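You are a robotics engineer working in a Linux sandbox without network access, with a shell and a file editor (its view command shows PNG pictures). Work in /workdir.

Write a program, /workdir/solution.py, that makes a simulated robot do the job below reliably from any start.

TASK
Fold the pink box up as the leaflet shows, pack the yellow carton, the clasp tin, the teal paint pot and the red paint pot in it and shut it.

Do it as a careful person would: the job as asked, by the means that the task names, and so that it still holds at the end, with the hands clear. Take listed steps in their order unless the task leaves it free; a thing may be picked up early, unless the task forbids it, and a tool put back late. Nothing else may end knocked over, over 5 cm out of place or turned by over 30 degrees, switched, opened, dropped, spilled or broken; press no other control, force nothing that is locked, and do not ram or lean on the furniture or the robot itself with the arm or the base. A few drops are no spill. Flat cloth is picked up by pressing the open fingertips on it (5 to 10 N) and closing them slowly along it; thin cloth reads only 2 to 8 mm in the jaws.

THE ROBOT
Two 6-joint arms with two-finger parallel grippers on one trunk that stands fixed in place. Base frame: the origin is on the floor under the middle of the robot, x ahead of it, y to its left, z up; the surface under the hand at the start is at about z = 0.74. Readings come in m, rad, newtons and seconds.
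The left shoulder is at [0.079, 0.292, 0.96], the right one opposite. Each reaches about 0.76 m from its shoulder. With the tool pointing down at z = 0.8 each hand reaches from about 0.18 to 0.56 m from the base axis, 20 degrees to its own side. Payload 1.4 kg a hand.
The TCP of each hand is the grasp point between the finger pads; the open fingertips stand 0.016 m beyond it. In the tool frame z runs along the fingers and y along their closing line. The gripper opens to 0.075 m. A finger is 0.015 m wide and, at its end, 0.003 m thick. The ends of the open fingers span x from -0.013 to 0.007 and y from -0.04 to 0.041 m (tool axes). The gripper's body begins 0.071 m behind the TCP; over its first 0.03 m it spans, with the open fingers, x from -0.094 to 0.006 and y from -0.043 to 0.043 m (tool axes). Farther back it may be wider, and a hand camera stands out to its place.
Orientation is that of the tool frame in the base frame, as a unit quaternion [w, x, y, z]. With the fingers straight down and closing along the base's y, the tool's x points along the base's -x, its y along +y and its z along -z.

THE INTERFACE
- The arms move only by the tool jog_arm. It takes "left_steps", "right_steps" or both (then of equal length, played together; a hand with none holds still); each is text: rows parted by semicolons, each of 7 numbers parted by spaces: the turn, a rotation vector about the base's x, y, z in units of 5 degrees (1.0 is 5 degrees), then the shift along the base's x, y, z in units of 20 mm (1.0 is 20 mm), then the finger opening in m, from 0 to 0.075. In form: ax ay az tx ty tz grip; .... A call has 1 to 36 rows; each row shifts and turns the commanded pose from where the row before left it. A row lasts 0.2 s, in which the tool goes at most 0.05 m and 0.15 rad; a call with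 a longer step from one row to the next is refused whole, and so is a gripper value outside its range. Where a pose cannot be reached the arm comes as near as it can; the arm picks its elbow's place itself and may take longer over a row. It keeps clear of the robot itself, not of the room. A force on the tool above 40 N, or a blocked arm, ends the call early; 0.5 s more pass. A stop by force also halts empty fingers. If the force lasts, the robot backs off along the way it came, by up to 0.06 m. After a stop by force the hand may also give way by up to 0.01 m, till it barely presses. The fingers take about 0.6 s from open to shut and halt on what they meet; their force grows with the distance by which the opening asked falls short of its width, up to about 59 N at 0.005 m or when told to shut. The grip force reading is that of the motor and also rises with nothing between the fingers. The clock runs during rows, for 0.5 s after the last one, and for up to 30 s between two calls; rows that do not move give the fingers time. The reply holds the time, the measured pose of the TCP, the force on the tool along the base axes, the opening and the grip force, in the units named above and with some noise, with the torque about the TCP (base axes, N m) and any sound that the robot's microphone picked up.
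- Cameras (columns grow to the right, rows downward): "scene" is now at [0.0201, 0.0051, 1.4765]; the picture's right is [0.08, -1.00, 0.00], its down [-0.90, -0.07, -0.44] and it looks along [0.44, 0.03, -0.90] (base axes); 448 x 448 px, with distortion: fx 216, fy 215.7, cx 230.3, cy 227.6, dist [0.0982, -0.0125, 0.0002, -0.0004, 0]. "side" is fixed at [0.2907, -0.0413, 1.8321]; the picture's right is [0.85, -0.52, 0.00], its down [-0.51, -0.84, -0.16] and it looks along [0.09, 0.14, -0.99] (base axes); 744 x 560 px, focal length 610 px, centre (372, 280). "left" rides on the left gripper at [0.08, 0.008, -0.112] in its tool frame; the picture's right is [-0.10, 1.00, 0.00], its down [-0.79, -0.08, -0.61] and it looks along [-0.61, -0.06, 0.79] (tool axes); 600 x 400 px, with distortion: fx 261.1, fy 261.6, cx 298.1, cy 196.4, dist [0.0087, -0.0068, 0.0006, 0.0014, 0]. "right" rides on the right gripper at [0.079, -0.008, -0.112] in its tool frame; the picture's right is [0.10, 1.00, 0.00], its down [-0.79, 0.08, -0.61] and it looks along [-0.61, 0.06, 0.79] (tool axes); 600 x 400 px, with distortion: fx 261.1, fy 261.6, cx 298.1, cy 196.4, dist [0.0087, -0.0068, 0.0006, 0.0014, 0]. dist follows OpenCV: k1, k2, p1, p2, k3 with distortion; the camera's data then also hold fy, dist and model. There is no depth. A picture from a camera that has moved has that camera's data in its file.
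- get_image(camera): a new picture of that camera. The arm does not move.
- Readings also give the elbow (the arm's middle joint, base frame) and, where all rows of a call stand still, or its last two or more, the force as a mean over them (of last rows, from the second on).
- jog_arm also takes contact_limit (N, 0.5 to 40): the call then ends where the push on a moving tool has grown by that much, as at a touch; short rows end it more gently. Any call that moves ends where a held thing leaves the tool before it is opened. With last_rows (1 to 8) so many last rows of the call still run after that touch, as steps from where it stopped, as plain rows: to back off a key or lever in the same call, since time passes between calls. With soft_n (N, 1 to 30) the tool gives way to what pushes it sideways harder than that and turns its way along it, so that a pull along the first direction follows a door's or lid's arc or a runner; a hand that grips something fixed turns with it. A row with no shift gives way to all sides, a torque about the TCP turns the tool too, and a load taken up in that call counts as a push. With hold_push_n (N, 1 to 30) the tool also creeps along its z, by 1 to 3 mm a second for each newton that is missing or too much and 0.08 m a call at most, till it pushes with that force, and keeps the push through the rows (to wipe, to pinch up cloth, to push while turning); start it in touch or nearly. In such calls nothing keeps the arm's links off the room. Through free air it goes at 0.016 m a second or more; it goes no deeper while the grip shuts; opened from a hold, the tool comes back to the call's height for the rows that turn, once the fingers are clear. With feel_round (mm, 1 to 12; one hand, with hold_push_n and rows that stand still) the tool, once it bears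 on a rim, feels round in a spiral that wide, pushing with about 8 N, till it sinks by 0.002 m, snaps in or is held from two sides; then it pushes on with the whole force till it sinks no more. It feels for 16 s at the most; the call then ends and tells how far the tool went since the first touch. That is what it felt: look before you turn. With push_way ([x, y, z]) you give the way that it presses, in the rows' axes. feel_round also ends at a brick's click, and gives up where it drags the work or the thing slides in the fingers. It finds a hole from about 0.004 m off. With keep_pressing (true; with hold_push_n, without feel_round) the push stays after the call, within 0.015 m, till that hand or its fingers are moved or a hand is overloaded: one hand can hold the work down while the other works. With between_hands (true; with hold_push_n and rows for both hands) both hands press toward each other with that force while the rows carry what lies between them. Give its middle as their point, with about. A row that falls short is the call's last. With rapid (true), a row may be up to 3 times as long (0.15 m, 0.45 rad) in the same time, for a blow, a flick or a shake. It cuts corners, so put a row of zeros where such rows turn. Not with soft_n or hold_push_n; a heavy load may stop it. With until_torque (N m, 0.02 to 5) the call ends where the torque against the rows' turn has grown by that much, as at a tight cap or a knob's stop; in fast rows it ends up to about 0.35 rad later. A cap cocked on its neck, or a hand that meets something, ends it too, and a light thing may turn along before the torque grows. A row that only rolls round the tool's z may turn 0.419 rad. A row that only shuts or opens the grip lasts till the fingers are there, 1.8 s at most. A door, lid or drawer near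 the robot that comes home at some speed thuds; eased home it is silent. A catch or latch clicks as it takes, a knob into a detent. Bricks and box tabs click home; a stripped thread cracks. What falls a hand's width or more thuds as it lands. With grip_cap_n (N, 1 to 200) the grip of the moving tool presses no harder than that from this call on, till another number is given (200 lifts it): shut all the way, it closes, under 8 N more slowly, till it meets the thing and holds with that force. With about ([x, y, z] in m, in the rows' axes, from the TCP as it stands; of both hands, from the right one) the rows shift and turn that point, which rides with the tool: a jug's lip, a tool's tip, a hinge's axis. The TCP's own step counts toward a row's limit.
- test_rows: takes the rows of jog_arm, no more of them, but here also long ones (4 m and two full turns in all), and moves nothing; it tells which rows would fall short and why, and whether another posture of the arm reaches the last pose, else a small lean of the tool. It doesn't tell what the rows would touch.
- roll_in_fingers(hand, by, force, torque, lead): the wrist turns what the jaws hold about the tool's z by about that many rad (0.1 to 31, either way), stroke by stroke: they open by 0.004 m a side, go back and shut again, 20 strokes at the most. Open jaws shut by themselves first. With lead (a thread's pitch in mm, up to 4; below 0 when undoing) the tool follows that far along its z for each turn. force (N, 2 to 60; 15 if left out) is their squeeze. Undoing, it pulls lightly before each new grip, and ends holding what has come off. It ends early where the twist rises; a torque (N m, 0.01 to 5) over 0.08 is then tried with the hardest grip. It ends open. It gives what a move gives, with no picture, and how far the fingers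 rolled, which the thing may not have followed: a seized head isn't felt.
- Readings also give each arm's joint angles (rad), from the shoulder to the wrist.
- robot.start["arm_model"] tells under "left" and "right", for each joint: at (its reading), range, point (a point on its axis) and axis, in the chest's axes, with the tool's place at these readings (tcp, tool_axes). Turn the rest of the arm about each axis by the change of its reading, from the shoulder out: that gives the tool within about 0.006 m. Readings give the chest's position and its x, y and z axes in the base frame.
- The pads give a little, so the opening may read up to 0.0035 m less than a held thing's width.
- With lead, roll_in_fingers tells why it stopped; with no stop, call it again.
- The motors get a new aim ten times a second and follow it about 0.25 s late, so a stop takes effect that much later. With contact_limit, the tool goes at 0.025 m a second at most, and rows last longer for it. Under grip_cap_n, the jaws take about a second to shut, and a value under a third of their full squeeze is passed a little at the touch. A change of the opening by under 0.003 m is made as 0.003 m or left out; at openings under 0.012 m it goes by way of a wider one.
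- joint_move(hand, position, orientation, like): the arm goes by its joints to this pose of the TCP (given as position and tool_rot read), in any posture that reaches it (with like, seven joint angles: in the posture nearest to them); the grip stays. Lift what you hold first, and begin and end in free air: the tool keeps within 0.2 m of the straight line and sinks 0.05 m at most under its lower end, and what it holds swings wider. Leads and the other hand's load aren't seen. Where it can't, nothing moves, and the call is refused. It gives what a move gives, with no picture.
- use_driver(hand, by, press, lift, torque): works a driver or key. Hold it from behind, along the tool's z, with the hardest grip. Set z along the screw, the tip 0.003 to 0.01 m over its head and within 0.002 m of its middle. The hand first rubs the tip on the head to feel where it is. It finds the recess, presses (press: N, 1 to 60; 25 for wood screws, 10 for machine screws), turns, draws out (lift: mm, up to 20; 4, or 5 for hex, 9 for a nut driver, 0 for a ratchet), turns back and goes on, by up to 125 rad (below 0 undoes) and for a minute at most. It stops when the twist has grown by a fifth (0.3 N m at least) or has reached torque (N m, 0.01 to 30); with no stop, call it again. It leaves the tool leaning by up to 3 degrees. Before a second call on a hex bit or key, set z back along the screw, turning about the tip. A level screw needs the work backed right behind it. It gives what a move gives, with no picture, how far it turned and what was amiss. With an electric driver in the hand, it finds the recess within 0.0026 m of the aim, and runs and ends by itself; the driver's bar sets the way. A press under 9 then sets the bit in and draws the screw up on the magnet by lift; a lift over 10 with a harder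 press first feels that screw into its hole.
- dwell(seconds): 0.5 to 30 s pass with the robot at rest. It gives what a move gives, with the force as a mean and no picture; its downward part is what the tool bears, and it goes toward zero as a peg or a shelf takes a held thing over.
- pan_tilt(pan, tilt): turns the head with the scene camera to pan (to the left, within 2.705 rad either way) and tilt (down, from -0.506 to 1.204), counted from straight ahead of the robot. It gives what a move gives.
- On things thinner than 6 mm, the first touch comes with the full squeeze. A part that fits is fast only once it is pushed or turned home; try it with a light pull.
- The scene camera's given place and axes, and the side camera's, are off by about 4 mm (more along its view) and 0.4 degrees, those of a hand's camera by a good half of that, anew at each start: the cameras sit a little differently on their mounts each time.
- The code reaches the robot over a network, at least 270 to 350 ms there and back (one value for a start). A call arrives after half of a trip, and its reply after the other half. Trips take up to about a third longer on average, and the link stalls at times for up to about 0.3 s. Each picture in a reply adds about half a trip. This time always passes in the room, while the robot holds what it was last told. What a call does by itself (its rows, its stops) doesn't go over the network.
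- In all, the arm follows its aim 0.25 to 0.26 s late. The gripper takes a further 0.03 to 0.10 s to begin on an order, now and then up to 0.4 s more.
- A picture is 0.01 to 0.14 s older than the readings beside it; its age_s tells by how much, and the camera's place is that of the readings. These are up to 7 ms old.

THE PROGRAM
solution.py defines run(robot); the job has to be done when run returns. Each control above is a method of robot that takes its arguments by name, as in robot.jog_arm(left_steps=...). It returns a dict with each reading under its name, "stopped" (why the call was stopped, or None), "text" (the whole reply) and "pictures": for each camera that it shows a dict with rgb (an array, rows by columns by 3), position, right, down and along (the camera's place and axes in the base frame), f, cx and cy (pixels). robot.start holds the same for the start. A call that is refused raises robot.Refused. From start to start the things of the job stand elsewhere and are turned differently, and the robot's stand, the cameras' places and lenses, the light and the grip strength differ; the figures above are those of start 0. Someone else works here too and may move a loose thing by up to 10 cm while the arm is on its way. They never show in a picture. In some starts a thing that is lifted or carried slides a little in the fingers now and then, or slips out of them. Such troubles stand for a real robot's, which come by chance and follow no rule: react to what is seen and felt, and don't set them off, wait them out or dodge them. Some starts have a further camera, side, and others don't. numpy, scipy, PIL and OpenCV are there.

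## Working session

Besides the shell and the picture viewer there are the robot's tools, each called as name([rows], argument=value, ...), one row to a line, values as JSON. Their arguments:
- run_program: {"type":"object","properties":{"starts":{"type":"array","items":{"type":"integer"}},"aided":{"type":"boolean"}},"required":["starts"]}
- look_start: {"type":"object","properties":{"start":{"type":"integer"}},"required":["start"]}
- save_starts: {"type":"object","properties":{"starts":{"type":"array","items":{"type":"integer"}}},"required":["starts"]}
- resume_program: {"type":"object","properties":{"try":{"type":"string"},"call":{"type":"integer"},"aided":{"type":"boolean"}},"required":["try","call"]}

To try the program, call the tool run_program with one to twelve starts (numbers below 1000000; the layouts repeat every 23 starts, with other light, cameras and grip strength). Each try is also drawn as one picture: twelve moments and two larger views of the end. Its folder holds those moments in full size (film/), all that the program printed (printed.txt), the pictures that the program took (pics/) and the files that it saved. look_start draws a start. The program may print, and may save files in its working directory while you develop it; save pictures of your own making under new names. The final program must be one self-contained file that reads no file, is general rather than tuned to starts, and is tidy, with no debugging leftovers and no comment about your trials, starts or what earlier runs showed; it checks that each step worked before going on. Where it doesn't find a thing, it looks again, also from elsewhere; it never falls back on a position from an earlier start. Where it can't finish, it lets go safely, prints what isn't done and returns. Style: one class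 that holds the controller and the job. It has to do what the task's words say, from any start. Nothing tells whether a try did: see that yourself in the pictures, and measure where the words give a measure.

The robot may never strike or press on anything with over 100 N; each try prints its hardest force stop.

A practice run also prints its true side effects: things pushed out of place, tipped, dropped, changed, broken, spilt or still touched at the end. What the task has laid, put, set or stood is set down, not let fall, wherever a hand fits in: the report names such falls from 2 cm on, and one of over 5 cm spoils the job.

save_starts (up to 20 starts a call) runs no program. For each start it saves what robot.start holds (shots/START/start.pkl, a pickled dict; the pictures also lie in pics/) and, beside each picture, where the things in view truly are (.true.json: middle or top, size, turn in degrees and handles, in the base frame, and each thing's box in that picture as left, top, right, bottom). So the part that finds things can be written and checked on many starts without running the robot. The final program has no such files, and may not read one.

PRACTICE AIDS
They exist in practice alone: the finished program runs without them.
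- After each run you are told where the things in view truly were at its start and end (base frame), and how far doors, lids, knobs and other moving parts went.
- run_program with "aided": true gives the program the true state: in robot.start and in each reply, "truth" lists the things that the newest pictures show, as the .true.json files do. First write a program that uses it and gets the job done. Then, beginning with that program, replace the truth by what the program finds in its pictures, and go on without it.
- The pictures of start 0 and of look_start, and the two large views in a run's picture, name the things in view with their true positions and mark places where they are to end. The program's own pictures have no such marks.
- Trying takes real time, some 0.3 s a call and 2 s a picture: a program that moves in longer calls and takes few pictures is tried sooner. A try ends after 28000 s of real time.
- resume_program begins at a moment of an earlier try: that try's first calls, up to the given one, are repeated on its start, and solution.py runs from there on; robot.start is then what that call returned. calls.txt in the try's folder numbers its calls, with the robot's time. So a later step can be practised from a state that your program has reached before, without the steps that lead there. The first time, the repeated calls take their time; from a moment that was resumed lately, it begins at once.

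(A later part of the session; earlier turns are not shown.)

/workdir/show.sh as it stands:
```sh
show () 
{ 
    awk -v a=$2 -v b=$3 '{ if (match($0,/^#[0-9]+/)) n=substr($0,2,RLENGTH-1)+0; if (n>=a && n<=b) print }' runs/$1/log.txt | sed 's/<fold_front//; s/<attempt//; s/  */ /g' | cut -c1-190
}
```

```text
truly, parts that move: pink box inner wall turns from 90 (shut) to 0 (open) degrees: 0 at the start, 0 to 108.1 on the way, 96.9 at the end; pink box wall top turns from 90 (shut) to 0 (open) degrees: -0 at the start, -0 to 98.2 on the way, 82.1 at the end; pink box front wall turns from 90 (shut) to 0 (open) degrees: -0 at the start, -0 to 90.9 on the way, 89.4 at the end; pink box right front ear turns from 90 (shut) to 0 (open) degrees: -0 at the start, -34.5 to 150 on the way, 89.6 at the end; pink box left front ear turns from 90 (shut) to 0 (open) degrees: -0 at the start, -27.9 to 152.8 on the way, 89.6 at the end; pink box right side turns from 90 (shut) to 0 (open) degrees: 0 at the start, 0 to 148.3 on the way, 88.8 at the end; pink box left side turns from 90 (shut) to 0 (open) degrees: 0 at the start, 0 to 146.4 on the way, 90.5 at the end; pink box back wall turns from 90 (shut) to 0 (open) degrees: -0 at the start, -0 to 22.7 on the way, 3.8 at the end
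Trouble: a wing would not stay folded
Trouble: a wing would not stay folded
Trouble: a wing would not stay folded
survey#63 clear_the_way#113 lay_blank#131 fold_sides#190 fold_ears#242 fold_front#289 FAIL#804 fold_wings: Stuck('gave up') t1362

start 80: the program ran to its end; ended at 972 s after 552 calls; force stops 0; side effects: none; picture: runs/093_start80/film.png
truly, at the start (base frame, m): pink box middle [0.401, -0.045, 0.741], turned -85.0 degrees; yellow carton middle [0.39, -0.256, 0.753], turned 164.0 degrees; pink box inside top [0.402, -0.045, 0.743], turned -85.0 degrees; clasp tin middle [0.626, -0.236, 0.751], turned -83.0 degrees; teal paint pot middle [0.258, 0.203, 0.756], turned -8.0 degrees; red paint pot middle [0.453, 0.166, 0.756], turned 67.0 degrees; pink box left front ear middle [0.295, 0.056, 0.741], turned to -0.0 degrees (shut 90.0, open 0.0); pink box left side middle [0.392, 0.064, 0.741], turned to 0.0 degrees (shut 90.0, open 0.0); pink box front wall middle [0.307, -0.053, 0.741], turned to -0.0 degrees (shut 90.0, open 0.0); pink box right front ear middle [0.313, -0.162, 0.741], turned to -0.0 degrees (shut 90.0, open 0.0); pink box wall top middle [0.281, -0.055, 0.741], turned to -0.0 degrees (shut 90.0, open 0.0); pink box inner wall middle [0.255, -0.057, 0.741], turned to 0.0 degrees (shut 90.0, open 0.0); pink box left back ear middle [0.485, 0.071, 0.741], turned to 0.0 degrees (shut 90.0, open 0.0); pink box right side middle [0.41, -0.154, 0.741], turned to 0.0 degrees (shut 90.0, open 0.0); pink box back wall middle [0.494, -0.037, 0.741], turned to -0.0 degrees (shut 90.0, open 0.0); pink box left lid wing middle [0.578, 0.069, 0.741], turned to 0.0 degrees (shut 90.0, open 0.0)
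truly, at the end (base frame, m): pink box middle [0.405, 0.03, 0.741], turned 180.0 degrees; yellow carton middle [0.379, 0.012, 0.756], turned 180.0 degrees; pink box inside top [0.405, 0.028, 0.743], turned 180.0 degrees; clasp tin middle [0.451, 0.011, 0.754], turned -83.0 degrees; teal paint pot middle [0.438, 0.061, 0.759], turned -23.0 degrees; red paint pot middle [0.375, 0.06, 0.759], turned 20.0 degrees; green clay dish middle [0.29, 0.376, 0.751], turned -90.0 degrees; price tag middle [0.375, 0.42, 0.765], turned -90.0 degrees; pink box right front ear middle [0.347, 0.098, 0.764], turned to 89.6 degrees (shut 90.0, open 0.0); stepped side panel middle [0.5, 0.382, 0.854], turned -90.0 degrees; pink box wall top middle [0.405, 0.099, 0.787], turned to 80.5 degrees (shut 90.0, open 0.0); pink clay dish middle [0.29, 0.464, 0.751], turned -90.0 degrees; card holder middle [0.375, 0.42, 0.747], turned -90.0 degrees; pink box front wall middle [0.405, 0.102, 0.764], turned to 89.4 degrees (shut 90.0, open 0.0); pink box inner wall middle [0.405, 0.095, 0.765], turned to 98.5 degrees (shut 90.0, open 0.0); pink box lid flap middle [0.405, 0.091, 0.764], turned to 88.2 degrees (shut 90.0, open 0.0)
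truly, parts that move: pink box left front ear turns from 90 (shut) to 0 (open) degrees: -0 at the start, -27 to 148.9 on the way, 89.6 at the end; pink box left side turns from 90 (shut) to 0 (open) degrees: 0 at the start, 0 to 146.2 on the way, 90.4 at the end; pink box front wall turns from 90 (shut) to 0 (open) degrees: -0 at the start, -0 to 90.7 on the way, 89.4 at the end; pink box right front ear turns from 90 (shut) to 0 (open) degrees: -0 at the start, -28.2 to 146.4 on the way, 89.6 at the end; pink box wall top turns from 90 (shut) to 0 (open) degrees: -0 at the start, -0 to 98.4 on the way, 80.5 at the end; pink box inner wall turns from 90 (shut) to 0 (open) degrees: 0 at the start, 0 to 101 on the way, 98.5 at the end; pink box left back ear turns from 90 (shut) to 0 (open) degrees: 0 at the start, -26.9 to 165.1 on the way, 89.6 at the end; pink box right side turns from 90 (shut) to 0 (open) degrees: 0 at the start, 0 to 146.9 on the way, 89.3 at the end
survey#61 clear_the_way#127 lay_blank#138 fold_sides#203 fold_ears#258 fold_front#300 fold_wings#376 fold_flap#413 pack_all#514 close#544 t972

start 133: the program ran to its end; ended at 914 s after 496 calls; force stops 0; side effects: none; picture: runs/093_start133/film.png
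truly, at the start (base frame, m): pink box middle [0.414, -0.018, 0.741], turned -88.0 degrees; yellow carton middle [0.413, -0.213, 0.753], turned -147.0 degrees; pink box inside top [0.415, -0.018, 0.743], turned -88.0 degrees; clasp tin middle [0.691, -0.198, 0.751], turned -95.0 degrees; teal paint pot middle [0.573, 0.161, 0.756], turned 174.0 degrees; red paint pot middle [0.39, 0.242, 0.756], turned -135.0 degrees; pink box left front ear middle [0.314, 0.088, 0.741], turned to -0.0 degrees (shut 90.0, open 0.0); pink box left side middle [0.411, 0.091, 0.741], turned to 0.0 degrees (shut 90.0, open 0.0); pink box front wall middle [0.319, -0.021, 0.741], turned to -0.0 degrees (shut 90.0, open 0.0); pink box wall top middle [0.294, -0.022, 0.741], turned to -0.0 degrees (shut 90.0, open 0.0); pink box inner wall middle [0.268, -0.023, 0.741], turned to -0.0 degrees (shut 90.0, open 0.0); pink box right front ear middle [0.32, -0.13, 0.741], turned to -0.0 degrees (shut 90.0, open 0.0); pink box left back ear middle [0.504, 0.093, 0.741], turned to 0.0 degrees (shut 90.0, open 0.0); pink box right side middle [0.417, -0.127, 0.741], turned to 0.0 degrees (shut 90.0, open 0.0); pink box back wall middle [0.508, -0.016, 0.741], turned to -0.0 degrees (shut 90.0, open 0.0); pink box right back ear middle [0.511, -0.124, 0.741], turned to 0.0 degrees (shut 90.0, open 0.0)
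truly, at the end (base frame, m): pink box middle [0.404, 0.076, 0.741], turned 178.0 degrees; yellow carton middle [0.377, 0.059, 0.756], turned 180.0 degrees; pink box inside top [0.403, 0.074, 0.743], turned 178.0 degrees; clasp tin middle [0.448, 0.056, 0.754], turned -67.0 degrees; teal paint pot middle [0.44, 0.107, 0.759], turned 97.0 degrees; red paint pot middle [0.375, 0.107, 0.759], turned 149.0 degrees; pink box right front ear middle [0.347, 0.146, 0.764], turned to 89.6 degrees (shut 90.0, open 0.0); pink box wall top middle [0.405, 0.144, 0.787], turned to 80.9 degrees (shut 90.0, open 0.0); green clay dish middle [0.34, 0.426, 0.751], turned -90.0 degrees; pink box front wall middle [0.405, 0.147, 0.764], turned to 89.4 degrees (shut 90.0, open 0.0); pink box inner wall middle [0.405, 0.14, 0.765], turned to 98.1 degrees (shut 90.0, open 0.0); pink box right side middle [0.317, 0.078, 0.764], turned to 89.5 degrees (shut 90.0, open 0.0); pink box right lid wing middle [0.324, 0.074, 0.766], turned to 99.6 degrees (shut 90.0, open 0.0); pink box lid flap middle [0.405, 0.136, 0.762], turned to 85.9 degrees (shut 90.0, open 0.0); pink box lid middle [0.403, 0.07, 0.783], turned to 94.0 degrees (shut 90.0, open 0.0); pink box left front ear middle [0.463, 0.142, 0.764], turned to 89.6 degrees (shut 90.0, open 0.0)
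truly, parts that move: pink box left front ear turns from 90 (shut) to 0 (open) degrees: -0 at the start, -28 to 151.9 on the way, 89.6 at the end; pink box left side turns from 90 (shut) to 0 (open) degrees: 0 at the start, 0 to 146.7 on the way, 89.8 at the end; pink box front wall turns from 90 (shut) to 0 (open) degrees: -0 at the start, -0 to 90.8 on the way, 89.4 at the end; pink box wall top turns from 90 (shut) to 0 (open) degrees: -0 at the start, -0 to 98.4 on the way, 80.9 at the end; pink box inner wall turns from 90 (shut) to 0 (open) degrees: -0 at the start, -0 to 107.9 on the way, 98.1 at the end; pink box right front ear turns from 90 (shut) to 0 (open) degrees: -0 at the start, -36.2 to 152.6 on the way, 89.6 at the end; pink box left back ear turns from 90 (shut) to 0 (open) degrees: 0 at the start, -27.9 to 161.6 on the way, 89.5 at the end; pink box right side turns from 90 (shut) to 0 (open) degrees: 0 at the start, 0 to 148.9 on the way, 89.5 at the end
survey#44 clear_the_way#78 lay_blank#88 fold_sides#145 fold_ears#202 fold_front#248 fold_wings#322 fold_flap#355 pack_all#460 close#488 t914

start 136: the program ran to its end; ended at 935 s after 498 calls; force stops 0; side effects: none; picture: runs/093_start136/film.png
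truly, at the start (base frame, m): pink box middle [0.36, -0.1, 0.741], turned -54.0 degrees; yellow carton middle [0.644, -0.253, 0.753], turned 62.0 degrees; pink box inside top [0.361, -0.099, 0.743], turned -54.0 degrees; clasp tin middle [0.316, -0.311, 0.751], turned 44.0 degrees; teal paint pot middle [0.26, 0.159, 0.756], turned -152.0 degrees; red paint pot middle [0.509, 0.193, 0.756], turned 75.0 degrees; price tag middle [0.375, 0.42, 0.765], turned -90.0 degrees; pink clay dish middle [0.29, 0.464, 0.751], turned -90.0 degrees; green clay dish middle [0.29, 0.376, 0.751], turned -90.0 degrees; pink box right front ear middle [0.346, -0.246, 0.741], turned to -0.0 degrees (shut 90.0, open 0.0); card holder middle [0.375, 0.42, 0.747], turned -90.0 degrees; pink box front wall middle [0.284, -0.156, 0.741], turned to -0.0 degrees (shut 90.0, open 0.0); pink box wall top middle [0.263, -0.171, 0.741], turned to -0.0 degrees (shut 90.0, open 0.0); stepped side panel middle [0.5, 0.458, 0.854], turned -90.0 degrees; pink box inner wall middle [0.243, -0.187, 0.741], turned to -0.0 degrees (shut 90.0, open 0.0); stepped side panel middle [0.5, 0.382, 0.854], turned -90.0 degrees
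truly, at the end (base frame, m): pink box middle [0.397, 0.034, 0.741], turned -180.0 degrees; yellow carton middle [0.37, 0.015, 0.756], turned 0.0 degrees; pink box inside top [0.397, 0.033, 0.743], turned -180.0 degrees; clasp tin middle [0.439, 0.013, 0.754], turned 90.0 degrees; teal paint pot middle [0.429, 0.065, 0.759], turned -167.0 degrees; red paint pot middle [0.364, 0.066, 0.759], turned 0.0 degrees; green clay dish middle [0.29, 0.376, 0.751], turned -90.0 degrees; price tag middle [0.375, 0.42, 0.765], turned -90.0 degrees; pink box right front ear middle [0.339, 0.102, 0.764], turned to 89.6 degrees (shut 90.0, open 0.0); pink clay dish middle [0.29, 0.464, 0.751], turned -90.0 degrees; pink box wall top middle [0.397, 0.103, 0.787], turned to 82.6 degrees (shut 90.0, open 0.0); card holder middle [0.375, 0.42, 0.747], turned -90.0 degrees; stepped side panel middle [0.5, 0.382, 0.854], turned -90.0 degrees; pink box front wall middle [0.397, 0.106, 0.764], turned to 89.4 degrees (shut 90.0, open 0.0); pink box inner wall middle [0.397, 0.099, 0.765], turned to 96.4 degrees (shut 90.0, open 0.0); pink box lid flap middle [0.397, 0.094, 0.765], turned to 85.5 degrees (shut 90.0, open 0.0)
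truly, parts that move: pink box right front ear turns from 90 (shut) to 0 (open) degrees: -0 at the start, -20.7 to 147 on the way, 89.6 at the end; pink box front wall turns from 90 (shut) to 0 (open) degrees: -0 at the start, -0 to 90.7 on the way, 89.4 at the end; pink box wall top turns from 90 (shut) to 0 (open) degrees: -0 at the start, -0 to 98.1 on the way, 82.6 at the end; pink box inner wall turns from 90 (shut) to 0 (open) degrees: -0 at the start, -0 to 109.6 on the way, 96.4 at the end; pink box right side turns from 90 (shut) to 0 (open) degrees: 0 at the start, 0 to 143.7 on the way, 89.4 at the end; pink box left lid wing turns from 90 (shut) to 0 (open) degrees: 0 at the start, -0.1 to 172 on the way, 99.4 at the end; pink box left back ear turns from 90 (shut) to 0 (open) degrees: 0 at the start, -27.6 to 166.8 on the way, 89.4 at the end; pink box left side turns from 90 (shut) to 0 (open) degrees: 0 at the start, 0 to 146.3 on the way, 89.6 at the end
survey#50 clear_the_way#87 lay_blank#105 fold_sides#162 fold_ears#221 fold_front#269 fold_wings#338 fold_flap#371 pack_all#460 close#490 t935

start 137: the program ran to its end; ended at 864 s after 456 calls; force stops 0; side effects: none; picture: runs/093_start137/film.png
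truly, at the start (base frame, m): pink box middle [0.387, -0.064, 0.741], turned -96.0 degrees; yellow carton middle [0.344, -0.337, 0.753], turned 98.0 degrees; pink box inside top [0.389, -0.064, 0.743], turned -96.0 degrees; clasp tin middle [0.594, -0.331, 0.751], turned -149.0 degrees; teal paint pot middle [0.314, 0.225, 0.756], turned -138.0 degrees; red paint pot middle [0.442, 0.177, 0.756], turned 129.0 degrees; pink box left front ear middle [0.301, 0.054, 0.741], turned to -0.0 degrees (shut 90.0, open 0.0); pink box right side middle [0.376, -0.172, 0.741], turned to 0.0 degrees (shut 90.0, open 0.0); pink box right front ear middle [0.28, -0.163, 0.741], turned to -0.0 degrees (shut 90.0, open 0.0); pink box left side middle [0.398, 0.045, 0.741], turned to 0.0 degrees (shut 90.0, open 0.0); pink box front wall middle [0.293, -0.054, 0.741], turned to -0.0 degrees (shut 90.0, open 0.0); pink box wall top middle [0.267, -0.052, 0.741], turned to -0.0 degrees (shut 90.0, open 0.0); pink box right back ear middle [0.47, -0.181, 0.741], turned to 0.0 degrees (shut 90.0, open 0.0); pink box inner wall middle [0.242, -0.05, 0.741], turned to 0.0 degrees (shut 90.0, open 0.0); pink box left back ear middle [0.491, 0.036, 0.741], turned to 0.0 degrees (shut 90.0, open 0.0); pink box back wall middle [0.481, -0.073, 0.741], turned to -0.0 degrees (shut 90.0, open 0.0)
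truly, at the end (base frame, m): pink box middle [0.407, 0.033, 0.741], turned -180.0 degrees; yellow carton middle [0.38, 0.011, 0.756], turned -179.0 degrees; pink box inside top [0.407, 0.031, 0.743], turned -180.0 degrees; clasp tin middle [0.45, 0.014, 0.754], turned -149.0 degrees; teal paint pot middle [0.44, 0.061, 0.759], turned 178.0 degrees; red paint pot middle [0.376, 0.061, 0.759], turned 54.0 degrees; green clay dish middle [0.29, 0.326, 0.751], turned -90.0 degrees; price tag middle [0.375, 0.37, 0.765], turned -90.0 degrees; pink clay dish middle [0.29, 0.414, 0.751], turned -90.0 degrees; card holder middle [0.375, 0.37, 0.747], turned -90.0 degrees; stepped side panel middle [0.5, 0.332, 0.854], turned -90.0 degrees; pink box right front ear middle [0.348, 0.101, 0.764], turned to 89.6 degrees (shut 90.0, open 0.0); pink box wall top middle [0.407, 0.101, 0.787], turned to 81.5 degrees (shut 90.0, open 0.0); stepped side panel middle [0.5, 0.408, 0.854], turned -90.0 degrees; pink box front wall middle [0.407, 0.105, 0.764], turned to 89.4 degrees (shut 90.0, open 0.0); pink box inner wall middle [0.407, 0.097, 0.765], turned to 97.5 degrees (shut 90.0, open 0.0)
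truly, parts that move: pink box left front ear turns from 90 (shut) to 0 (open) degrees: -0 at the start, -26.2 to 150 on the way, 89.6 at the end; pink box right side turns from 90 (shut) to 0 (open) degrees: 0 at the start, 0 to 144.9 on the way, 89.5 at the end; pink box right front ear turns from 90 (shut) to 0 (open) degrees: -0 at the start, -24 to 139.8 on the way, 89.6 at the end; pink box left side turns from 90 (shut) to 0 (open) degrees: 0 at the start, -0.1 to 145.8 on the way, 89.9 at the end; pink box front wall turns from 90 (shut) to 0 (open) degrees: -0 at the start, -0 to 90.7 on the way, 89.4 at the end; pink box wall top turns from 90 (shut) to 0 (open) degrees: -0 at the start, -0 to 98.1 on the way, 81.5 at the end; pink box right back ear turns from 90 (shut) to 0 (open) degrees: 0 at the start, -23.9 to 165.4 on the way, 89.4 at the end; pink box inner wall turns from 90 (shut) to 0 (open) degrees: 0 at the start, 0 to 106.8 on the way, 97.5 at the end
survey#46 clear_the_way#62 lay_blank#70 fold_sides#127 fold_ears#184 fold_front#231 fold_wings#300 fold_flap#334 pack_all#418 close#448 t864

start 138: the program ran to its end; ended at 896 s after 480 calls; force stops 0; side effects: none; picture: runs/093_start138/film.png
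truly, at the start (base frame, m): pink box middle [0.428, 0.017, 0.741], turned -59.0 degrees; yellow carton middle [0.317, -0.244, 0.753], turned -25.0 degrees; pink box inside top [0.429, 0.018, 0.743], turned -59.0 degrees; clasp tin middle [0.495, -0.202, 0.751], turned -50.0 degrees; teal paint pot middle [0.39, 0.206, 0.756], turned -142.0 degrees; red paint pot middle [0.271, 0.268, 0.756], turned 106.0 degrees; pink box inner wall middle [0.303, -0.058, 0.741], turned to 0.0 degrees (shut 90.0, open 0.0); pink box wall top middle [0.325, -0.045, 0.741], turned to -0.0 degrees (shut 90.0, open 0.0); pink box front wall middle [0.347, -0.031, 0.741], turned to -0.0 degrees (shut 90.0, open 0.0); pink box right front ear middle [0.401, -0.126, 0.741], turned to -0.0 degrees (shut 90.0, open 0.0); pink box left front ear middle [0.289, 0.061, 0.741], turned to -0.0 degrees (shut 90.0, open 0.0); pink box right side middle [0.484, -0.077, 0.741], turned to 0.0 degrees (shut 90.0, open 0.0); pink box left side middle [0.372, 0.111, 0.741], turned to 0.0 degrees (shut 90.0, open 0.0); pink box left back ear middle [0.452, 0.158, 0.741], turned to 0.0 degrees (shut 90.0, open 0.0); pink box back wall middle [0.509, 0.065, 0.741], turned to -0.0 degrees (shut 90.0, open 0.0); pink box right back ear middle [0.564, -0.029, 0.741], turned to 0.0 degrees (shut 90.0, open 0.0)
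truly, at the end (base frame, m): pink box middle [0.397, 0.066, 0.741], turned -179.0 degrees; yellow carton middle [0.369, 0.046, 0.756], turned 1.0 degrees; pink box inside top [0.397, 0.065, 0.743], turned -179.0 degrees; clasp tin middle [0.439, 0.047, 0.754], turned -68.0 degrees; teal paint pot middle [0.43, 0.095, 0.759], turned 144.0 degrees; red paint pot middle [0.366, 0.095, 0.759], turned 77.0 degrees; pink box right front ear middle [0.338, 0.134, 0.764], turned to 89.6 degrees (shut 90.0, open 0.0); pink box wall top middle [0.396, 0.135, 0.787], turned to 82.3 degrees (shut 90.0, open 0.0); green clay dish middle [0.29, 0.426, 0.751], turned -90.0 degrees; pink box front wall middle [0.396, 0.138, 0.764], turned to 89.4 degrees (shut 90.0, open 0.0); pink box inner wall middle [0.396, 0.131, 0.765], turned to 96.7 degrees (shut 90.0, open 0.0); pink box lid flap middle [0.396, 0.127, 0.763], turned to 86.1 degrees (shut 90.0, open 0.0); pink box right side middle [0.31, 0.065, 0.764], turned to 89.4 degrees (shut 90.0, open 0.0); pink box right lid wing middle [0.318, 0.061, 0.767], turned to 99.6 degrees (shut 90.0, open 0.0); stepped side panel middle [0.5, 0.432, 0.854], turned -90.0 degrees; pink box lid middle [0.397, 0.06, 0.784], turned to 93.7 degrees (shut 90.0, open 0.0)
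truly, parts that move: pink box inner wall turns from 90 (shut) to 0 (open) degrees: 0 at the start, 0 to 108.6 on the way, 96.7 at the end; pink box wall top turns from 90 (shut) to 0 (open) degrees: -0 at the start, -0 to 98.1 on the way, 82.3 at the end; pink box front wall turns from 90 (shut) to 0 (open) degrees: -0 at the start, -0 to 90.7 on the way, 89.4 at the end; pink box right front ear turns from 90 (shut) to 0 (open) degrees: -0 at the start, -30.9 to 150.9 on the way, 89.6 at the end; pink box left front ear turns from 90 (shut) to 0 (open) degrees: -0 at the start, -33.4 to 150.7 on the way, 89.6 at the end; pink box right side turns from 90 (shut) to 0 (open) degrees: 0 at the start, -0.1 to 147.5 on the way, 89.4 at the end; pink box left side turns from 90 (shut) to 0 (open) degrees: 0 at the start, 0 to 148.3 on the way, 89.5 at the end; pink box left back ear turns from 90 (shut) to 0 (open) degrees: 0 at the start, -33.4 to 165.8 on the way, 89.4 at the end
survey#53 clear_the_way#99 lay_blank#116 fold_sides#169 fold_ears#223 fold_front#270 fold_wings#339 fold_flap#369 pack_all#446 close#472 t896

start 139: the program ran to its end; ended at 1064 s after 624 calls; force stops 0; side effects: none; picture: runs/093_start139/film.png
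truly, at the start (base frame, m): pink box middle [0.461, 0.035, 0.741], turned -91.0 degrees; yellow carton middle [0.366, -0.161, 0.753], turned -152.0 degrees; pink box inside top [0.462, 0.035, 0.743], turned -91.0 degrees; clasp tin middle [0.68, -0.177, 0.751], turned 92.0 degrees; teal paint pot middle [0.405, 0.264, 0.756], turned -136.0 degrees; red paint pot middle [0.564, 0.198, 0.756], turned 179.0 degrees; green clay dish middle [0.34, 0.476, 0.751], turned -90.0 degrees; pink clay dish middle [0.34, 0.564, 0.751], turned -90.0 degrees; folded t-shirt middle [0.45, -0.513, 0.771], turned -89.0 degrees; price tag middle [0.425, 0.52, 0.765], turned -90.0 degrees; folded t-shirt middle [0.441, -0.51, 0.75], turned -91.0 degrees; card holder middle [0.425, 0.52, 0.747], turned -90.0 degrees; green cat key ring middle [0.33, 0.687, 0.773], turned -90.0 degrees; stepped side panel middle [0.55, 0.482, 0.854], turned -90.0 degrees; blue bear key ring middle [0.39, 0.687, 0.773], turned -90.0 degrees; stepped side panel middle [0.55, 0.558, 0.854], turned -90.0 degrees
truly, at the end (base frame, m): pink box middle [0.396, 0.045, 0.741], turned 171.0 degrees; yellow carton middle [0.372, 0.031, 0.756], turned 170.0 degrees; pink box inside top [0.395, 0.043, 0.743], turned 171.0 degrees; clasp tin middle [0.441, 0.015, 0.754], turned 81.0 degrees; teal paint pot middle [0.444, 0.128, 0.756], turned 143.0 degrees; red paint pot middle [0.369, 0.08, 0.759], turned 90.0 degrees; pink box right front ear middle [0.35, 0.122, 0.764], turned to 89.6 degrees (shut 90.0, open 0.0); pink box wall top middle [0.407, 0.112, 0.787], turned to 81.0 degrees (shut 90.0, open 0.0); pink box right side middle [0.31, 0.059, 0.764], turned to 89.4 degrees (shut 90.0, open 0.0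); pink box front wall middle [0.408, 0.116, 0.764], turned to 89.4 degrees (shut 90.0, open 0.0); pink box right lid wing middle [0.317, 0.054, 0.767], turned to 99.5 degrees (shut 90.0, open 0.0); pink box inner wall middle [0.406, 0.109, 0.765], turned to 98.0 degrees (shut 90.0, open 0.0); pink box lid flap middle [0.406, 0.105, 0.763], turned to 86.8 degrees (shut 90.0, open 0.0); green clay dish middle [0.34, 0.476, 0.751], turned -90.0 degrees; pink box lid middle [0.395, 0.039, 0.784], turned to 93.2 degrees (shut 90.0, open 0.0); pink box left front ear middle [0.464, 0.103, 0.764], turned to 89.6 degrees (shut 90.0, open 0.0)
truly, parts that move: pink box left front ear turns from 90 (shut) to 0 (open) degrees: -0 at the start, -22 to 152.8 on the way, 89.6 at the end; pink box right front ear turns from 90 (shut) to 0 (open) degrees: -0 at the start, -28.9 to 153.4 on the way, 89.6 at the end; pink box inner wall turns from 90 (shut) to 0 (open) degrees: 0 at the start, 0 to 108.6 on the way, 98 at the end; pink box left side turns from 90 (shut) to 0 (open) degrees: 0 at the start, 0 to 144.2 on the way, 89.5 at the end; pink box wall top turns from 90 (shut) to 0 (open) degrees: -0 at the start, -0 to 98.3 on the way, 81 at the end; pink box front wall turns from 90 (shut) to 0 (open) degrees: -0 at the start, -0 to 90.8 on the way, 89.4 at the end; pink box right side turns from 90 (shut) to 0 (open) degrees: 0 at the start, 0 to 147.2 on the way, 89.4 at the end; pink box right back ear turns from 90 (shut) to 0 (open) degrees: 0 at the start, -28.8 to 163.2 on the way, 89.5 at the end
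survey#55 clear_the_way#128 lay_blank#140 fold_sides#197 fold_ears#253 fold_front#302 fold_wings#369 fold_flap#428 pack_all#587 close#616 t1064

start 140: the program ran to its end; ended at 961 s after 510 calls; force stops 0; side effects: none; picture: runs/093_start140/film.png
truly, at the start (base frame, m): pink box middle [0.422, -0.108, 0.741], turned -71.0 degrees; yellow carton middle [0.358, -0.302, 0.753], turned 151.0 degrees; pink box inside top [0.423, -0.108, 0.743], turned -71.0 degrees; clasp tin middle [0.526, -0.367, 0.751], turned -172.0 degrees; teal paint pot middle [0.354, 0.064, 0.756], turned 128.0 degrees; red paint pot middle [0.516, 0.096, 0.756], turned -149.0 degrees; pink clay dish middle [0.29, 0.414, 0.751], turned -90.0 degrees; price tag middle [0.375, 0.37, 0.765], turned -90.0 degrees; green clay dish middle [0.29, 0.326, 0.751], turned -90.0 degrees; card holder middle [0.375, 0.37, 0.747], turned -90.0 degrees; pink box right front ear middle [0.365, -0.242, 0.741], turned to -0.0 degrees (shut 90.0, open 0.0); green cat key ring middle [0.28, 0.537, 0.773], turned -90.0 degrees; blue bear key ring middle [0.34, 0.537, 0.773], turned -90.0 degrees; stepped side panel middle [0.5, 0.408, 0.854], turned -90.0 degrees; stepped side panel middle [0.5, 0.332, 0.854], turned -90.0 degrees; pink box inner wall middle [0.284, -0.155, 0.741], turned to 0.0 degrees (shut 90.0, open 0.0)
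truly, at the end (base frame, m): pink box middle [0.401, 0.028, 0.741], turned 180.0 degrees; yellow carton middle [0.373, 0.01, 0.756], turned 180.0 degrees; pink box inside top [0.401, 0.027, 0.743], turned 180.0 degrees; clasp tin middle [0.445, 0.008, 0.754], turned -157.0 degrees; teal paint pot middle [0.435, 0.06, 0.759], turned 99.0 degrees; red paint pot middle [0.37, 0.06, 0.759], turned 151.0 degrees; green clay dish middle [0.29, 0.326, 0.751], turned -90.0 degrees; price tag middle [0.375, 0.37, 0.765], turned -90.0 degrees; pink clay dish middle [0.29, 0.414, 0.751], turned -90.0 degrees; card holder middle [0.375, 0.37, 0.747], turned -90.0 degrees; stepped side panel middle [0.5, 0.332, 0.854], turned -90.0 degrees; pink box right front ear middle [0.343, 0.097, 0.764], turned to 89.6 degrees (shut 90.0, open 0.0); pink box wall top middle [0.401, 0.097, 0.787], turned to 81.6 degrees (shut 90.0, open 0.0); stepped side panel middle [0.5, 0.408, 0.854], turned -90.0 degrees; pink box front wall middle [0.401, 0.1, 0.764], turned to 89.4 degrees (shut 90.0, open 0.0); pink box inner wall middle [0.401, 0.093, 0.765], turned to 97.4 degrees (shut 90.0, open 0.0)
truly, parts that move: pink box right front ear turns from 90 (shut) to 0 (open) degrees: -0 at the start, -27.3 to 152.3 on the way, 89.6 at the end; pink box inner wall turns from 90 (shut) to 0 (open) degrees: 0 at the start, 0 to 107.7 on the way, 97.4 at the end; pink box wall top turns from 90 (shut) to 0 (open) degrees: -0 at the start, -0 to 98.3 on the way, 81.6 at the end; pink box front wall turns from 90 (shut) to 0 (open) degrees: -0 at the start, -0 to 90.7 on the way, 89.4 at the end; pink box left side turns from 90 (shut) to 0 (open) degrees: 0 at the start, 0 to 146 on the way,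 89.6 at the end; pink box left back ear turns from 90 (shut) to 0 (open) degrees: 0 at the start, -26.2 to 165.8 on the way, 89.4 at the end; pink box left front ear turns from 90 (shut) to 0 (open) degrees: -0 at the start, -26.2 to 150.5 on the way, 89.6 at the end; pink box left lid wing turns from 90 (shut) to 0 (open) degrees: 0 at the start, -0.1 to 172 on the way, 99.8 at the end
survey#46 clear_the_way#103 lay_blank#120 fold_sides#173 fold_ears#225 fold_front#275 fold_wings#347 fold_flap#381 pack_all#473 close#501 t961

start 141: the program ran to its end; ended at 886 s after 448 calls; force stops 0; side effects: none; picture: runs/093_start141/film.png
truly, at the start (base frame, m): pink box middle [0.363, 0.109, 0.741], turned -77.0 degrees; yellow carton middle [0.327, -0.183, 0.753], turned -67.0 degrees; pink box inside top [0.365, 0.11, 0.743], turned -77.0 degrees; clasp tin middle [0.424, -0.08, 0.751], turned -44.0 degrees; teal paint pot middle [0.538, 0.335, 0.756], turned -155.0 degrees; red paint pot middle [0.379, 0.368, 0.756], turned 161.0 degrees; pink box right front ear middle [0.293, -0.018, 0.741], turned to -0.0 degrees (shut 90.0, open 0.0); pink box wall top middle [0.246, 0.083, 0.741], turned to -0.0 degrees (shut 90.0, open 0.0); pink box front wall middle [0.271, 0.089, 0.741], turned to -0.0 degrees (shut 90.0, open 0.0); pink box inner wall middle [0.221, 0.077, 0.741], turned to -0.0 degrees (shut 90.0, open 0.0); pink box right side middle [0.387, 0.003, 0.741], turned to 0.0 degrees (shut 90.0, open 0.0); pink box left side middle [0.339, 0.216, 0.741], turned to 0.0 degrees (shut 90.0, open 0.0); pink box left front ear middle [0.245, 0.195, 0.741], turned to -0.0 degrees (shut 90.0, open 0.0); pink box left back ear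 middle [0.431, 0.236, 0.741], turned to 0.0 degrees (shut 90.0, open 0.0); pink box right back ear middle [0.479, 0.024, 0.741], turned to 0.0 degrees (shut 90.0, open 0.0); green clay dish middle [0.29, 0.476, 0.751], turned -90.0 degrees
truly, at the end (base frame, m): pink box middle [0.402, 0.107, 0.741], turned -180.0 degrees; yellow carton middle [0.376, 0.09, 0.756], turned 0.0 degrees; pink box inside top [0.402, 0.106, 0.743], turned -180.0 degrees; clasp tin middle [0.446, 0.09, 0.754], turned -73.0 degrees; teal paint pot middle [0.434, 0.138, 0.759], turned 116.0 degrees; red paint pot middle [0.371, 0.139, 0.759], turned 57.0 degrees; pink box wall top middle [0.402, 0.176, 0.787], turned to 80.9 degrees (shut 90.0, open 0.0); pink box front wall middle [0.402, 0.179, 0.764], turned to 89.4 degrees (shut 90.0, open 0.0); pink box inner wall middle [0.402, 0.172, 0.765], turned to 98.1 degrees (shut 90.0, open 0.0); pink box right side middle [0.315, 0.107, 0.764], turned to 89.3 degrees (shut 90.0, open 0.0); pink box right lid wing middle [0.323, 0.104, 0.767], turned to 99.7 degrees (shut 90.0, open 0.0); pink box lid flap middle [0.402, 0.168, 0.763], turned to 88.1 degrees (shut 90.0, open 0.0); pink box lid middle [0.402, 0.102, 0.784], turned to 92.1 degrees (shut 90.0, open 0.0); green clay dish middle [0.29, 0.476, 0.751], turned -90.0 degrees; pink box left front ear middle [0.46, 0.176, 0.764], turned to 89.6 degrees (shut 90.0, open 0.0); pink box right back ear middle [0.341, 0.038, 0.764], turned to 89.6 degrees (shut 90.0, open 0.0)
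truly, parts that move: pink box right front ear turns from 90 (shut) to 0 (open) degrees: -0 at the start, -37.5 to 149 on the way, 89.6 at the end; pink box wall top turns from 90 (shut) to 0 (open) degrees: -0 at the start, -0.1 to 98.2 on the way, 80.9 at the end; pink box front wall turns from 90 (shut) to 0 (open) degrees: -0 at the start, -0 to 90.7 on the way, 89.4 at the end; pink box inner wall turns from 90 (shut) to 0 (open) degrees: -0 at the start, -0 to 110.2 on the way, 98.1 at the end; pink box right side turns from 90 (shut) to 0 (open) degrees: 0 at the start, -0.1 to 149.1 on the way, 89.3 at the end; pink box left side turns from 90 (shut) to 0 (open) degrees: 0 at the start, 0 to 139.4 on the way, 89.3 at the end; pink box left front ear turns from 90 (shut) to 0 (open) degrees: -0 at the start, -8 to 152.1 on the way, 89.6 at the end; pink box left back ear turns from 90 (shut) to 0 (open) degrees: 0 at the start, -7.9 to 164.4 on the way, 89.6 at the end
survey#44 clear_the_way#71 lay_blank#80 fold_sides#131 fold_ears#182 fold_front#230 fold_wings#298 fold_flap#329 pack_all#411 close#440 t886

start 142: the program ran to its end; ended at 1067 s after 557 calls; force stops 2, the hardest at 40 N; side effects: none; picture: runs/093_start142/film.png
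truly, at the start (base frame, m): pink box middle [0.548, 0.127, 0.741], turned 77.0 degrees; yellow carton middle [0.392, -0.309, 0.753], turned 87.0 degrees; pink box inside top [0.546, 0.127, 0.743], turned 77.0 degrees; clasp tin middle [0.321, -0.142, 0.751], turned -121.0 degrees; teal paint pot middle [0.286, 0.299, 0.756], turned 28.0 degrees; red paint pot middle [0.439, -0.088, 0.756], turned 172.0 degrees; pink box lid flap middle [0.287, 0.186, 0.741], turned to 0.0 degrees (shut 90.0, open 0.0); pink box lid middle [0.369, 0.167, 0.741], turned to 0.0 degrees (shut 90.0, open 0.0); pink box left lid wing middle [0.345, 0.071, 0.741], turned to 0.0 degrees (shut 90.0, open 0.0); pink box right lid wing middle [0.388, 0.264, 0.741], turned to 0.0 degrees (shut 90.0, open 0.0); pink box back wall middle [0.456, 0.148, 0.741], turned to -0.0 degrees (shut 90.0, open 0.0); pink box left back ear middle [0.433, 0.041, 0.741], turned to 0.0 degrees (shut 90.0, open 0.0); pink box right back ear middle [0.48, 0.254, 0.741], turned to 0.0 degrees (shut 90.0, open 0.0); green clay dish middle [0.29, 0.426, 0.751], turned -90.0 degrees; stepped side panel middle [0.5, 0.432, 0.854], turned -90.0 degrees; pink box left side middle [0.524, 0.02, 0.741], turned to 0.0 degrees (shut 90.0, open 0.0)
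truly, at the end (base frame, m): pink box middle [0.394, 0.06, 0.741], turned 180.0 degrees; yellow carton middle [0.369, 0.04, 0.756], turned 0.0 degrees; pink box inside top [0.394, 0.058, 0.743], turned 180.0 degrees; clasp tin middle [0.437, 0.04, 0.754], turned -166.0 degrees; teal paint pot middle [0.426, 0.091, 0.759], turned -122.0 degrees; red paint pot middle [0.362, 0.087, 0.759], turned 127.0 degrees; pink box right front ear middle [0.336, 0.129, 0.764], turned to 89.6 degrees (shut 90.0, open 0.0); green clay dish middle [0.29, 0.426, 0.751], turned -90.0 degrees; pink box wall top middle [0.394, 0.129, 0.787], turned to 81.7 degrees (shut 90.0, open 0.0); pink box front wall middle [0.394, 0.132, 0.764], turned to 89.4 degrees (shut 90.0, open 0.0); pink box inner wall middle [0.394, 0.125, 0.765], turned to 97.6 degrees (shut 90.0, open 0.0); pink box lid flap middle [0.394, 0.12, 0.763], turned to 84.4 degrees (shut 90.0, open 0.0); pink box right side middle [0.307, 0.06, 0.764], turned to 89.6 degrees (shut 90.0, open 0.0); pink box right lid wing middle [0.315, 0.055, 0.767], turned to 99.4 degrees (shut 90.0, open 0.0); price tag middle [0.375, 0.47, 0.765], turned -90.0 degrees; stepped side panel middle [0.5, 0.432, 0.854], turned -90.0 degrees
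truly, parts that move: pink box lid flap turns from 90 (shut) to 0 (open) degrees: 0 at the start, -0.1 to 107 on the way, 84.4 at the end; pink box lid turns from 90 (shut) to 0 (open) degrees: 0 at the start, -0.7 to 94.8 on the way, 94.8 at the end; pink box left lid wing turns from 90 (shut) to 0 (open) degrees: 0 at the start, -0.2 to 172 on the way, 99.8 at the end; pink box right lid wing turns from 90 (shut) to 0 (open) degrees: 0 at the start, 0 to 172 on the way, 99.4 at the end; pink box back wall turns from 90 (shut) to 0 (open) degrees: -0 at the start, -0.6 to 90.6 on the way, 87.4 at the end; pink box left back ear turns from 90 (shut) to 0 (open) degrees: 0 at the start, -43.7 to 164.5 on the way, 89.4 at the end; pink box right back ear turns from 90 (shut) to 0 (open) degrees: 0 at the start, -27.9 to 164.8 on the way, 89.6 at the end; pink box left side turns from 90 (shut) to 0 (open) degrees: 0 at the start, -0.1 to 150.9 on the way, 89.8 at the end
survey#44 clear_the_way#89 lay_blank#169 fold_sides#229 fold_ears#286 fold_front#335 fold_wings#409 fold_flap#438 pack_all#522 close#549 t1067
```

```bash
cd /workdir && . ./show.sh; show 093_start92 283 345 | grep -v "park\|note" | head -52
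```

```text
#283 t484 latch r tip [ 47.7 -65.1 8.5] err [ 1.5 0.7 -2.4] F [ 1 5 -2] w14 WT=82 IW=97 | 417 5 2 y-44 t0
#284 t486 latch r tip [ 46.4 -63.5 8.6] err [ 0.6 -2.5 -2.3] F [-1 -6 1] w9 | 417 5 2 y-44 t0
#285 t487 let_go<latch l tip [-69. -60.7 90.1] err [-0.9 0.3 -2.9] F [ 1 1 -2] w0 | 418 5 2 y-44 t0
#286 t489 latch r tip [ 46. -75.9 9.1] err [ 0. -2.4 -2.9] F [ 1 4 -1] w75 | 418 5 1 y-45 t0
#287 t490 latch r tip [ 46. -75.3 62.7] err [-0. -1.7 -3.3] F [ 0 0 -3] w75 | 418 5 1 y-45 t0
#288 t492 let_go<latch l tip [-68.5 -61.7 149.8] err [-0.5 -0.7 -3.2] F [-4 0 -1] w0 r tip [ 45.9 -74.1 123. ] err [-0.1 -0.6 -3. ] F [ 0 0 -3] w75 | 418 5 1 y-45 t0
== MARK fold_front call 289 t493 LS=89 RS=89 LFE=90 RFE=90 LBE=84 RBE=85 FW=89 WT=82 IW=97 | 418 5 1 y-45 t0
#291 t499 travel<grasp_side<fold_wings l tip [-84.6 21.2 14.5] err [1.9 1.2 0.5] F [0 1 2] w44 | 418 5 1 y-45 t0
#292 t500 settle<grasp_side<fold_wings l tip [-86.5 20.3 12.9] err [-0. 0.3 -1.1] F [0 0 1] w44 | 418 5 1 y-45 t0
#293 t504 grasp_side<fold_wings l tip [-85.6 20. 13.1] err [ 0.9 -0. -0.9] F [4 2 3] w2 | 416 6 2 y-45 t0
#294 t505 tip_tray<fold_wings l tip [-85.5 20.1 13.1] err [ 0.9 0.1 -0.9] F [0 0 1] w2 | 416 6 1 y-45 t0
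#295 t509 tip_tray<fold_wings l tip [-77.9 51.3 48.2] err [7.9 3.7 0.7] F [ 4 7 13] w2 BW=23 | 435 16 32 y-44 t23
#296 t511 tip_tray<fold_wings l tip [-83.9 0.1 32. ] err [ 2.2 -17.7 17.8] F [-3 4 25] w2 LS=90 BW=6 | 391 -2 1 y-43 t0
#297 t514 carry<fold_wings l tip [-90.6 6.3 25.5] err [ 0.1 -23.1 11.4] F [ 0 -2 15] w2 | 341 -19 11 y-85 t6
#298 t515 settle<carry<fold_wings l tip [-91.3 6.8 24.7] err [ -0.6 -22.7 10.6] F [ 0 -2 23] w2 | 340 -19 11 y-86 t6
#299 t516 settle<carry<fold_wings l tip [-92.7 6.8 23.4] err [ -2. -22.8 9.3] F [-1 -2 28] w2 | 339 -18 11 y-86 t6
#300 t517 settle<carry<fold_wings l tip [-94.4 7.9 21.7] err [ -3.7 -21.7 7.6] F [ 4 -2 31] w2 | 339 -18 11 y-86 t6
#301 t518 release<fold_wings l tip [-73.1 0.5 20.9] err [ 12.1 -18. 6.7] F [ 3 -1 30] w2 | 338 -18 11 y-87 t6
#302 t520 release<fold_wings l tip [-96.4 27.3 2.3] err [ -9.2 6.7 -11.8] F [-2 -4 4] w44 LS=89 LBE=72 BW=3 LID=-2 | 341 -3 1 y-92 t0
#303 t521 release<fold_wings l tip [-97.3 33.1 67.9] err [-10.1 12.2 -16.1] F [ 2 3 -3] w44 | 341 -3 1 y-92 t0
#305 t527 travel<glance<look r tip [ -4. 24.6 140.3] err [ 3. -1.2 -1.8] F [ 5 -7 0] w0 | 341 -3 1 y-92 t0
 LOOK #306 share 0.87 [343.3 1.5 -91.9] err [2.3 4.5 0.1] BW 2/3
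#308 t536 travel<fold_lid_part<repeat l tip [-121.3 183.8 30.2] err [ 0.7 0.8 -0.3] F [0 0 2] w70 r tip [ -9.9 179.9 28. ] err [ 2. -2.3 1.7] F [0 0 4] w0 | 341 -3 1 y-92 t0
#309 t537 settle<fold_lid_part<repeat r tip [-11.2 182.8 25.2] err [ 0.8 0.6 -1.2] F [ 0 -1 1] w0 | 341 -3 1 y-92 t0
#310 t538 settle<fold_lid_part<repeat r tip [-12.4 181.5 24.9] err [-0.3 -0.7 -1.5] F [-4 4 -1] w0 | 341 -3 1 y-92 t0
#311 t539 settle<fold_lid_part<repeat r tip [-12.1 183.2 25.8] err [-0.1 1. -0.7] F [ 2 -4 1] w0 | 341 -3 1 y-92 t0
#312 t540 fold_lid_part<repeat<fold_wings l tip [-83.9 183.8 30.5] err [1.1 0.9 0.1] F [-1 -6 1] w70 | 337 -4 2 y-94 t1
#313 t543 fold_lid_part<repeat<fold_wings r tip [ -8.9 180. -4.2] err [ 3.2 -4.7 -6.5] F [ 3 -4 25] w0 LID=0 | 338 -4 6 y-94 t3
#314 t544 fold_lid_part<repeat<fold_wings l tip [-73.5 187.2 39.2] err [8.4 4.1 8.3] F [ 0 4 -2] w70 | 338 -4 6 y-94 t3
#315 t545 fold_lid_part<repeat<fold_wings l tip [-72.7 186.8 44.7] err [10. 3.8 10. ] F [ 1 1 -2] w62 | 338 -4 6 y-94 t3
#316 t547 fold_lid_part<repeat<fold_wings l tip [-72. 185.5 45.8] err [11.5 2.5 9.7] F [ 0 4 -2] w48 | 338 -4 6 y-94 t3
#317 t548 settle<fold_lid_part<repeat l tip [-78.3 181.5 40.5] err [ 5.4 -1.3 4.7] F [ 1 4 -3] w48 | 338 -4 6 y-94 t3
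#318 t549 settle<fold_lid_part<repeat l tip [-83.3 181. 35.9] err [ 0.7 -1.9 0.3] F [ 1 4 -2] w48 | 338 -4 6 y-94 t3
#319 t550 fold_lid_part<repeat<fold_wings l tip [-83.4 180.9 35.6] err [ 0.2 -1.9 -0.1] F [0 2 1] w35 | 338 -4 6 y-94 t3
#320 t551 fold_lid_part<repeat<fold_wings l tip [-79.7 181.1 34.8] err [ 0.8 -1.8 -0.9] F [-1 -4 1] w26 | 338 -4 6 y-94 t3
#321 t552 fold_lid_part<repeat<fold_wings l tip [-74.2 180.1 33.4] err [-0.6 -2.8 -3.5] F [0 0 0] w26 | 338 -4 6 y-94 t3
#322 t554 settle<fold_lid_part<repeat l tip [-73.4 181.1 35. ] err [ 0.2 -1.7 -1.9] F [-1 -2 -2] w26 | 338 -4 6 y-94 t3
#323 t555 fold_lid_part<repeat<fold_wings l tip [-67.5 182.2 36.2] err [-1.2 -0.7 -1.4] F [-1 -5 2] w26 | 338 -4 6 y-94 t3
#324 t556 fold_lid_part<repeat<fold_wings l tip [-62.7 181.2 30.5] err [-3.8 -1.7 -5.5] F [-2 -6 2] w26 | 338 -4 6 y-94 t3
#325 t557 settle<fold_lid_part<repeat l tip [-60.5 180.7 32.1] err [-1.8 -2.2 -4. ] F [ 0 0 -1] w26 | 338 -4 6 y-94 t3
#326 t558 settle<fold_lid_part<repeat l tip [-58.6 181.5 35.1] err [-0.1 -1.5 -1.2] F [ 0 6 -2] w26 | 338 -4 6 y-94 t3
#327 t559 fold_lid_part<repeat<fold_wings l tip [-54.3 181.9 29.3] err [-2.7 -1.1 -3.3] F [-2 -3 3] w26 | 338 -4 6 y-94 t3
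#328 t560 fold_lid_part<repeat<fold_wings l tip [-53.6 181.2 18.2] err [-7. -1.8 -8. ] F [-1 -2 2] w26 | 338 -4 6 y-94 t3
#329 t562 fold_lid_part<repeat<fold_wings l tip [-54.4 181. 10.5] err [-11.1 -2. -8.1] F [-4 -9 9] w26 | 338 -4 6 y-94 t3
#330 t563 fold_lid_part<repeat<fold_wings l tip [-55.1 181.3 9.2] err [-13.1 -1.6 -5.8] F [ -8 -10 16] w25 | 338 -4 6 y-94 t3
#331 t566 fold_lid_part<repeat<fold_wings l tip [-56.1 180.5 7. ] err [-14.1 -2.3 -8.1] F [-6 -4 23] w25 | 338 -4 6 y-94 t3
#332 t568 fold_lid_part<repeat<fold_wings l tip [-88.5 187.3 37.1] err [-6.8 4. -1.4] F [ 2 5 -3] w26 | 338 -4 6 y-94 t3
#333 t570 fold_lid_part<repeat<fold_wings r tip [-11.8 184.2 14.1] err [ 0.3 0.3 -2.6] F [-2 4 -4] w0 | 339 -3 1 y-94 t0
#334 t572 let_go<fold_lid_part<repeat l tip [-88.5 186.8 95. ] err [-6.8 3.5 -3.5] F [ 0 0 -2] w26 r tip [ -9.7 184. 73. ] err [ 2.4 0.1 -3.6] F [ 1 0 -2] w0 | 339 -3 1 y-94 t0
#336 t577 travel<glance<look r tip [ -4.3 78.8 147.7] err [ 1.7 -0.5 -1.8] F [-1 2 0] w0 | 339 -3 1 y-94 t0
 LOOK #337 share 0.87 [342.9 1.7 -94.4] err [ 3.9 4.7 -0.4] LW 6/1
 LOOK #337 share 0.87 [342.9 1.7 -94.4] err [ 3.9 4.7 -0.4] LW 4/1
```

```bash
cd /workdir && grep "LOOK\|MARK\|>>\|note\|TROUBLE" runs/093_start139/log.txt | sed -n '/MARK fold_wings/,$p' | cut -c1-170
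```

```text
== MARK fold_wings call 369 t637 LS=90 RS=89 LFE=90 RFE=90 LBE=84 RBE=85 FW=89 WT=81 IW=98 BW=14 | 365 35 1 y-89 t0
   LOOK #384 share 0.73 [ 399.5  104.1 -180.3] err [  -2.5    0.1 -360.3] BW 16/14
   LOOK #406 share 0.92 [ 397.8  105.9 -179.8] err [  -4.2    1.9 -359.8] FL -17/0
   LOOK #406 share 0.92 [ 397.8  105.8 -179.7] err [  -4.2    1.8 -359.7] FL -17/0
   LOOK #427 share 0.87 [ 398.1  105.3 -179.9] err [  -3.9    1.3 -359.9] FL 51/49
   LOOK #427 share 0.88 [ 398.1  105.4 -179.9] err [  -3.9    1.4 -359.9] FL 52/49
== MARK fold_flap call 428 t744 LS=90 RS=89 LBE=84 RBE=84 WT=81 BW=14 LW=100 RW=100 FL=49 | 402 104 1 y180 t0
   LOOK #438 share 0.87 [ 403.   111.2 -180.7] err [   1.     7.2 -360.7] 
   note seen yellow carton [ 330.5 -334.     0. ] 0.47 6.02 T [ 335. -335. -180.]
   note seen yellow carton [ 328. -335.    0.] 0.49 2.69 T [ 335. -335. -180.]
   LOOK #464 share 0.80 [ 404.2  106.  -180.7] err [   2.2    2.  -360.7] 
   note seen clasp tin [ 677.5 -172.     0. ] 0.7 2.5 T [ 680. -177.   92.]
   note seen clasp tin [ 678.5 -172.5    0. ] 0.71 1.12 T [ 680. -177.   92.]
   LOOK #487 share 0.88 [ 403.7  110.9 -181. ] err [   1.7    6.9 -361. ] 
   note seen clasp tin [ 531.5 -225.     0. ] 0.67 2.69 T [ 535. -227.  107.]
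   note seen clasp tin [ 532. -225.    0.] 0.68 0.5 T [ 535. -227.  107.]
   LOOK #510 share 0.87 [ 404.3  111.5 -180.8] err [   2.3    7.5 -360.8] 
   note seen teal paint pot [401. 305.   0.] 0.76 6.1 T [ 406.  299. -135.]
   note seen teal paint pot [400. 306.   0.] 0.77 1.41 T [ 406.  299. -135.]
   LOOK #530 share 0.22 [ 407.6  115.8 -186.7] err [  12.6   75.8 -356.7] 
   LOOK #537 share 0.81 [394.1  47.3 170.2] err [-0.9  7.3  0.2] 
   note seen red paint pot [537.5 330.    0. ] 0.8 2.69 T [ 541.  323. -170.]
   note seen red paint pot [536.5 328.    0. ] 0.8 2.24 T [ 541.  323. -170.]
   LOOK #557 share 0.80 [393.8  47.1 170.2] err [-1.2  7.1  0.2] 
   note showing 0.30 0.34 0.63 0.00
   LOOK #560 share 0.81 [396.   46.9 170.2] err [1.  6.9 0.2] 
   note showing 0.30 0.36 0.65 0.00
   note head red paint pot [476.   73.8   0. ] 0.6 T [368.  75.  90.]
   note head yellow carton [407.3  75.5 -12. ] 0.57 T [371.  27. 170.]
   LOOK #570 share 0.77 [394.8  47.2 170.1] err [-0.2  7.2  0.1] 
   LOOK #573 share 0.78 [393.4  47.7 170.4] err [-1.6  7.7  0.4] 
   LOOK #576 share 0.79 [394.5  48.3 170.4] err [-0.5  8.3  0.4] 
   LOOK #581 share 0.78 [393.5  47.3 170.2] err [-1.5  7.3  0.2] 
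   note showing 0.62 0.30 0.42 0.38
   LOOK #586 share 0.79 [396.7  47.  170.1] err [1.7 7.  0.1] 
   note showing 0.64 0.34 0.55 0.40
== MARK pack_all call 587 t995 LS=90 RS=89 LFE=90 RFE=90 LBE=84 RBE=84 FW=89 WT=81 IW=98 BW=15 | 395 40 1 y170 t0
   LOOK #615 share 0.83 [398.1  51.6 170.7] err [ 2.1  6.6 -0.3] BW 84/89 LID 93/93
   LOOK #615 share 0.60 [396.7  46.9 166.6] err [ 0.7  1.9 -4.4] BW -4/89 LID 39/93
   note showing 0.45 0.28 0.49 0.22
== MARK close call 616 t1052 RS=89 RFE=90 RBE=90 FW=89 WT=81 IW=98 BW=89 LID=93 RW=100 FL=87 | 396 45 1 y171 t0
```

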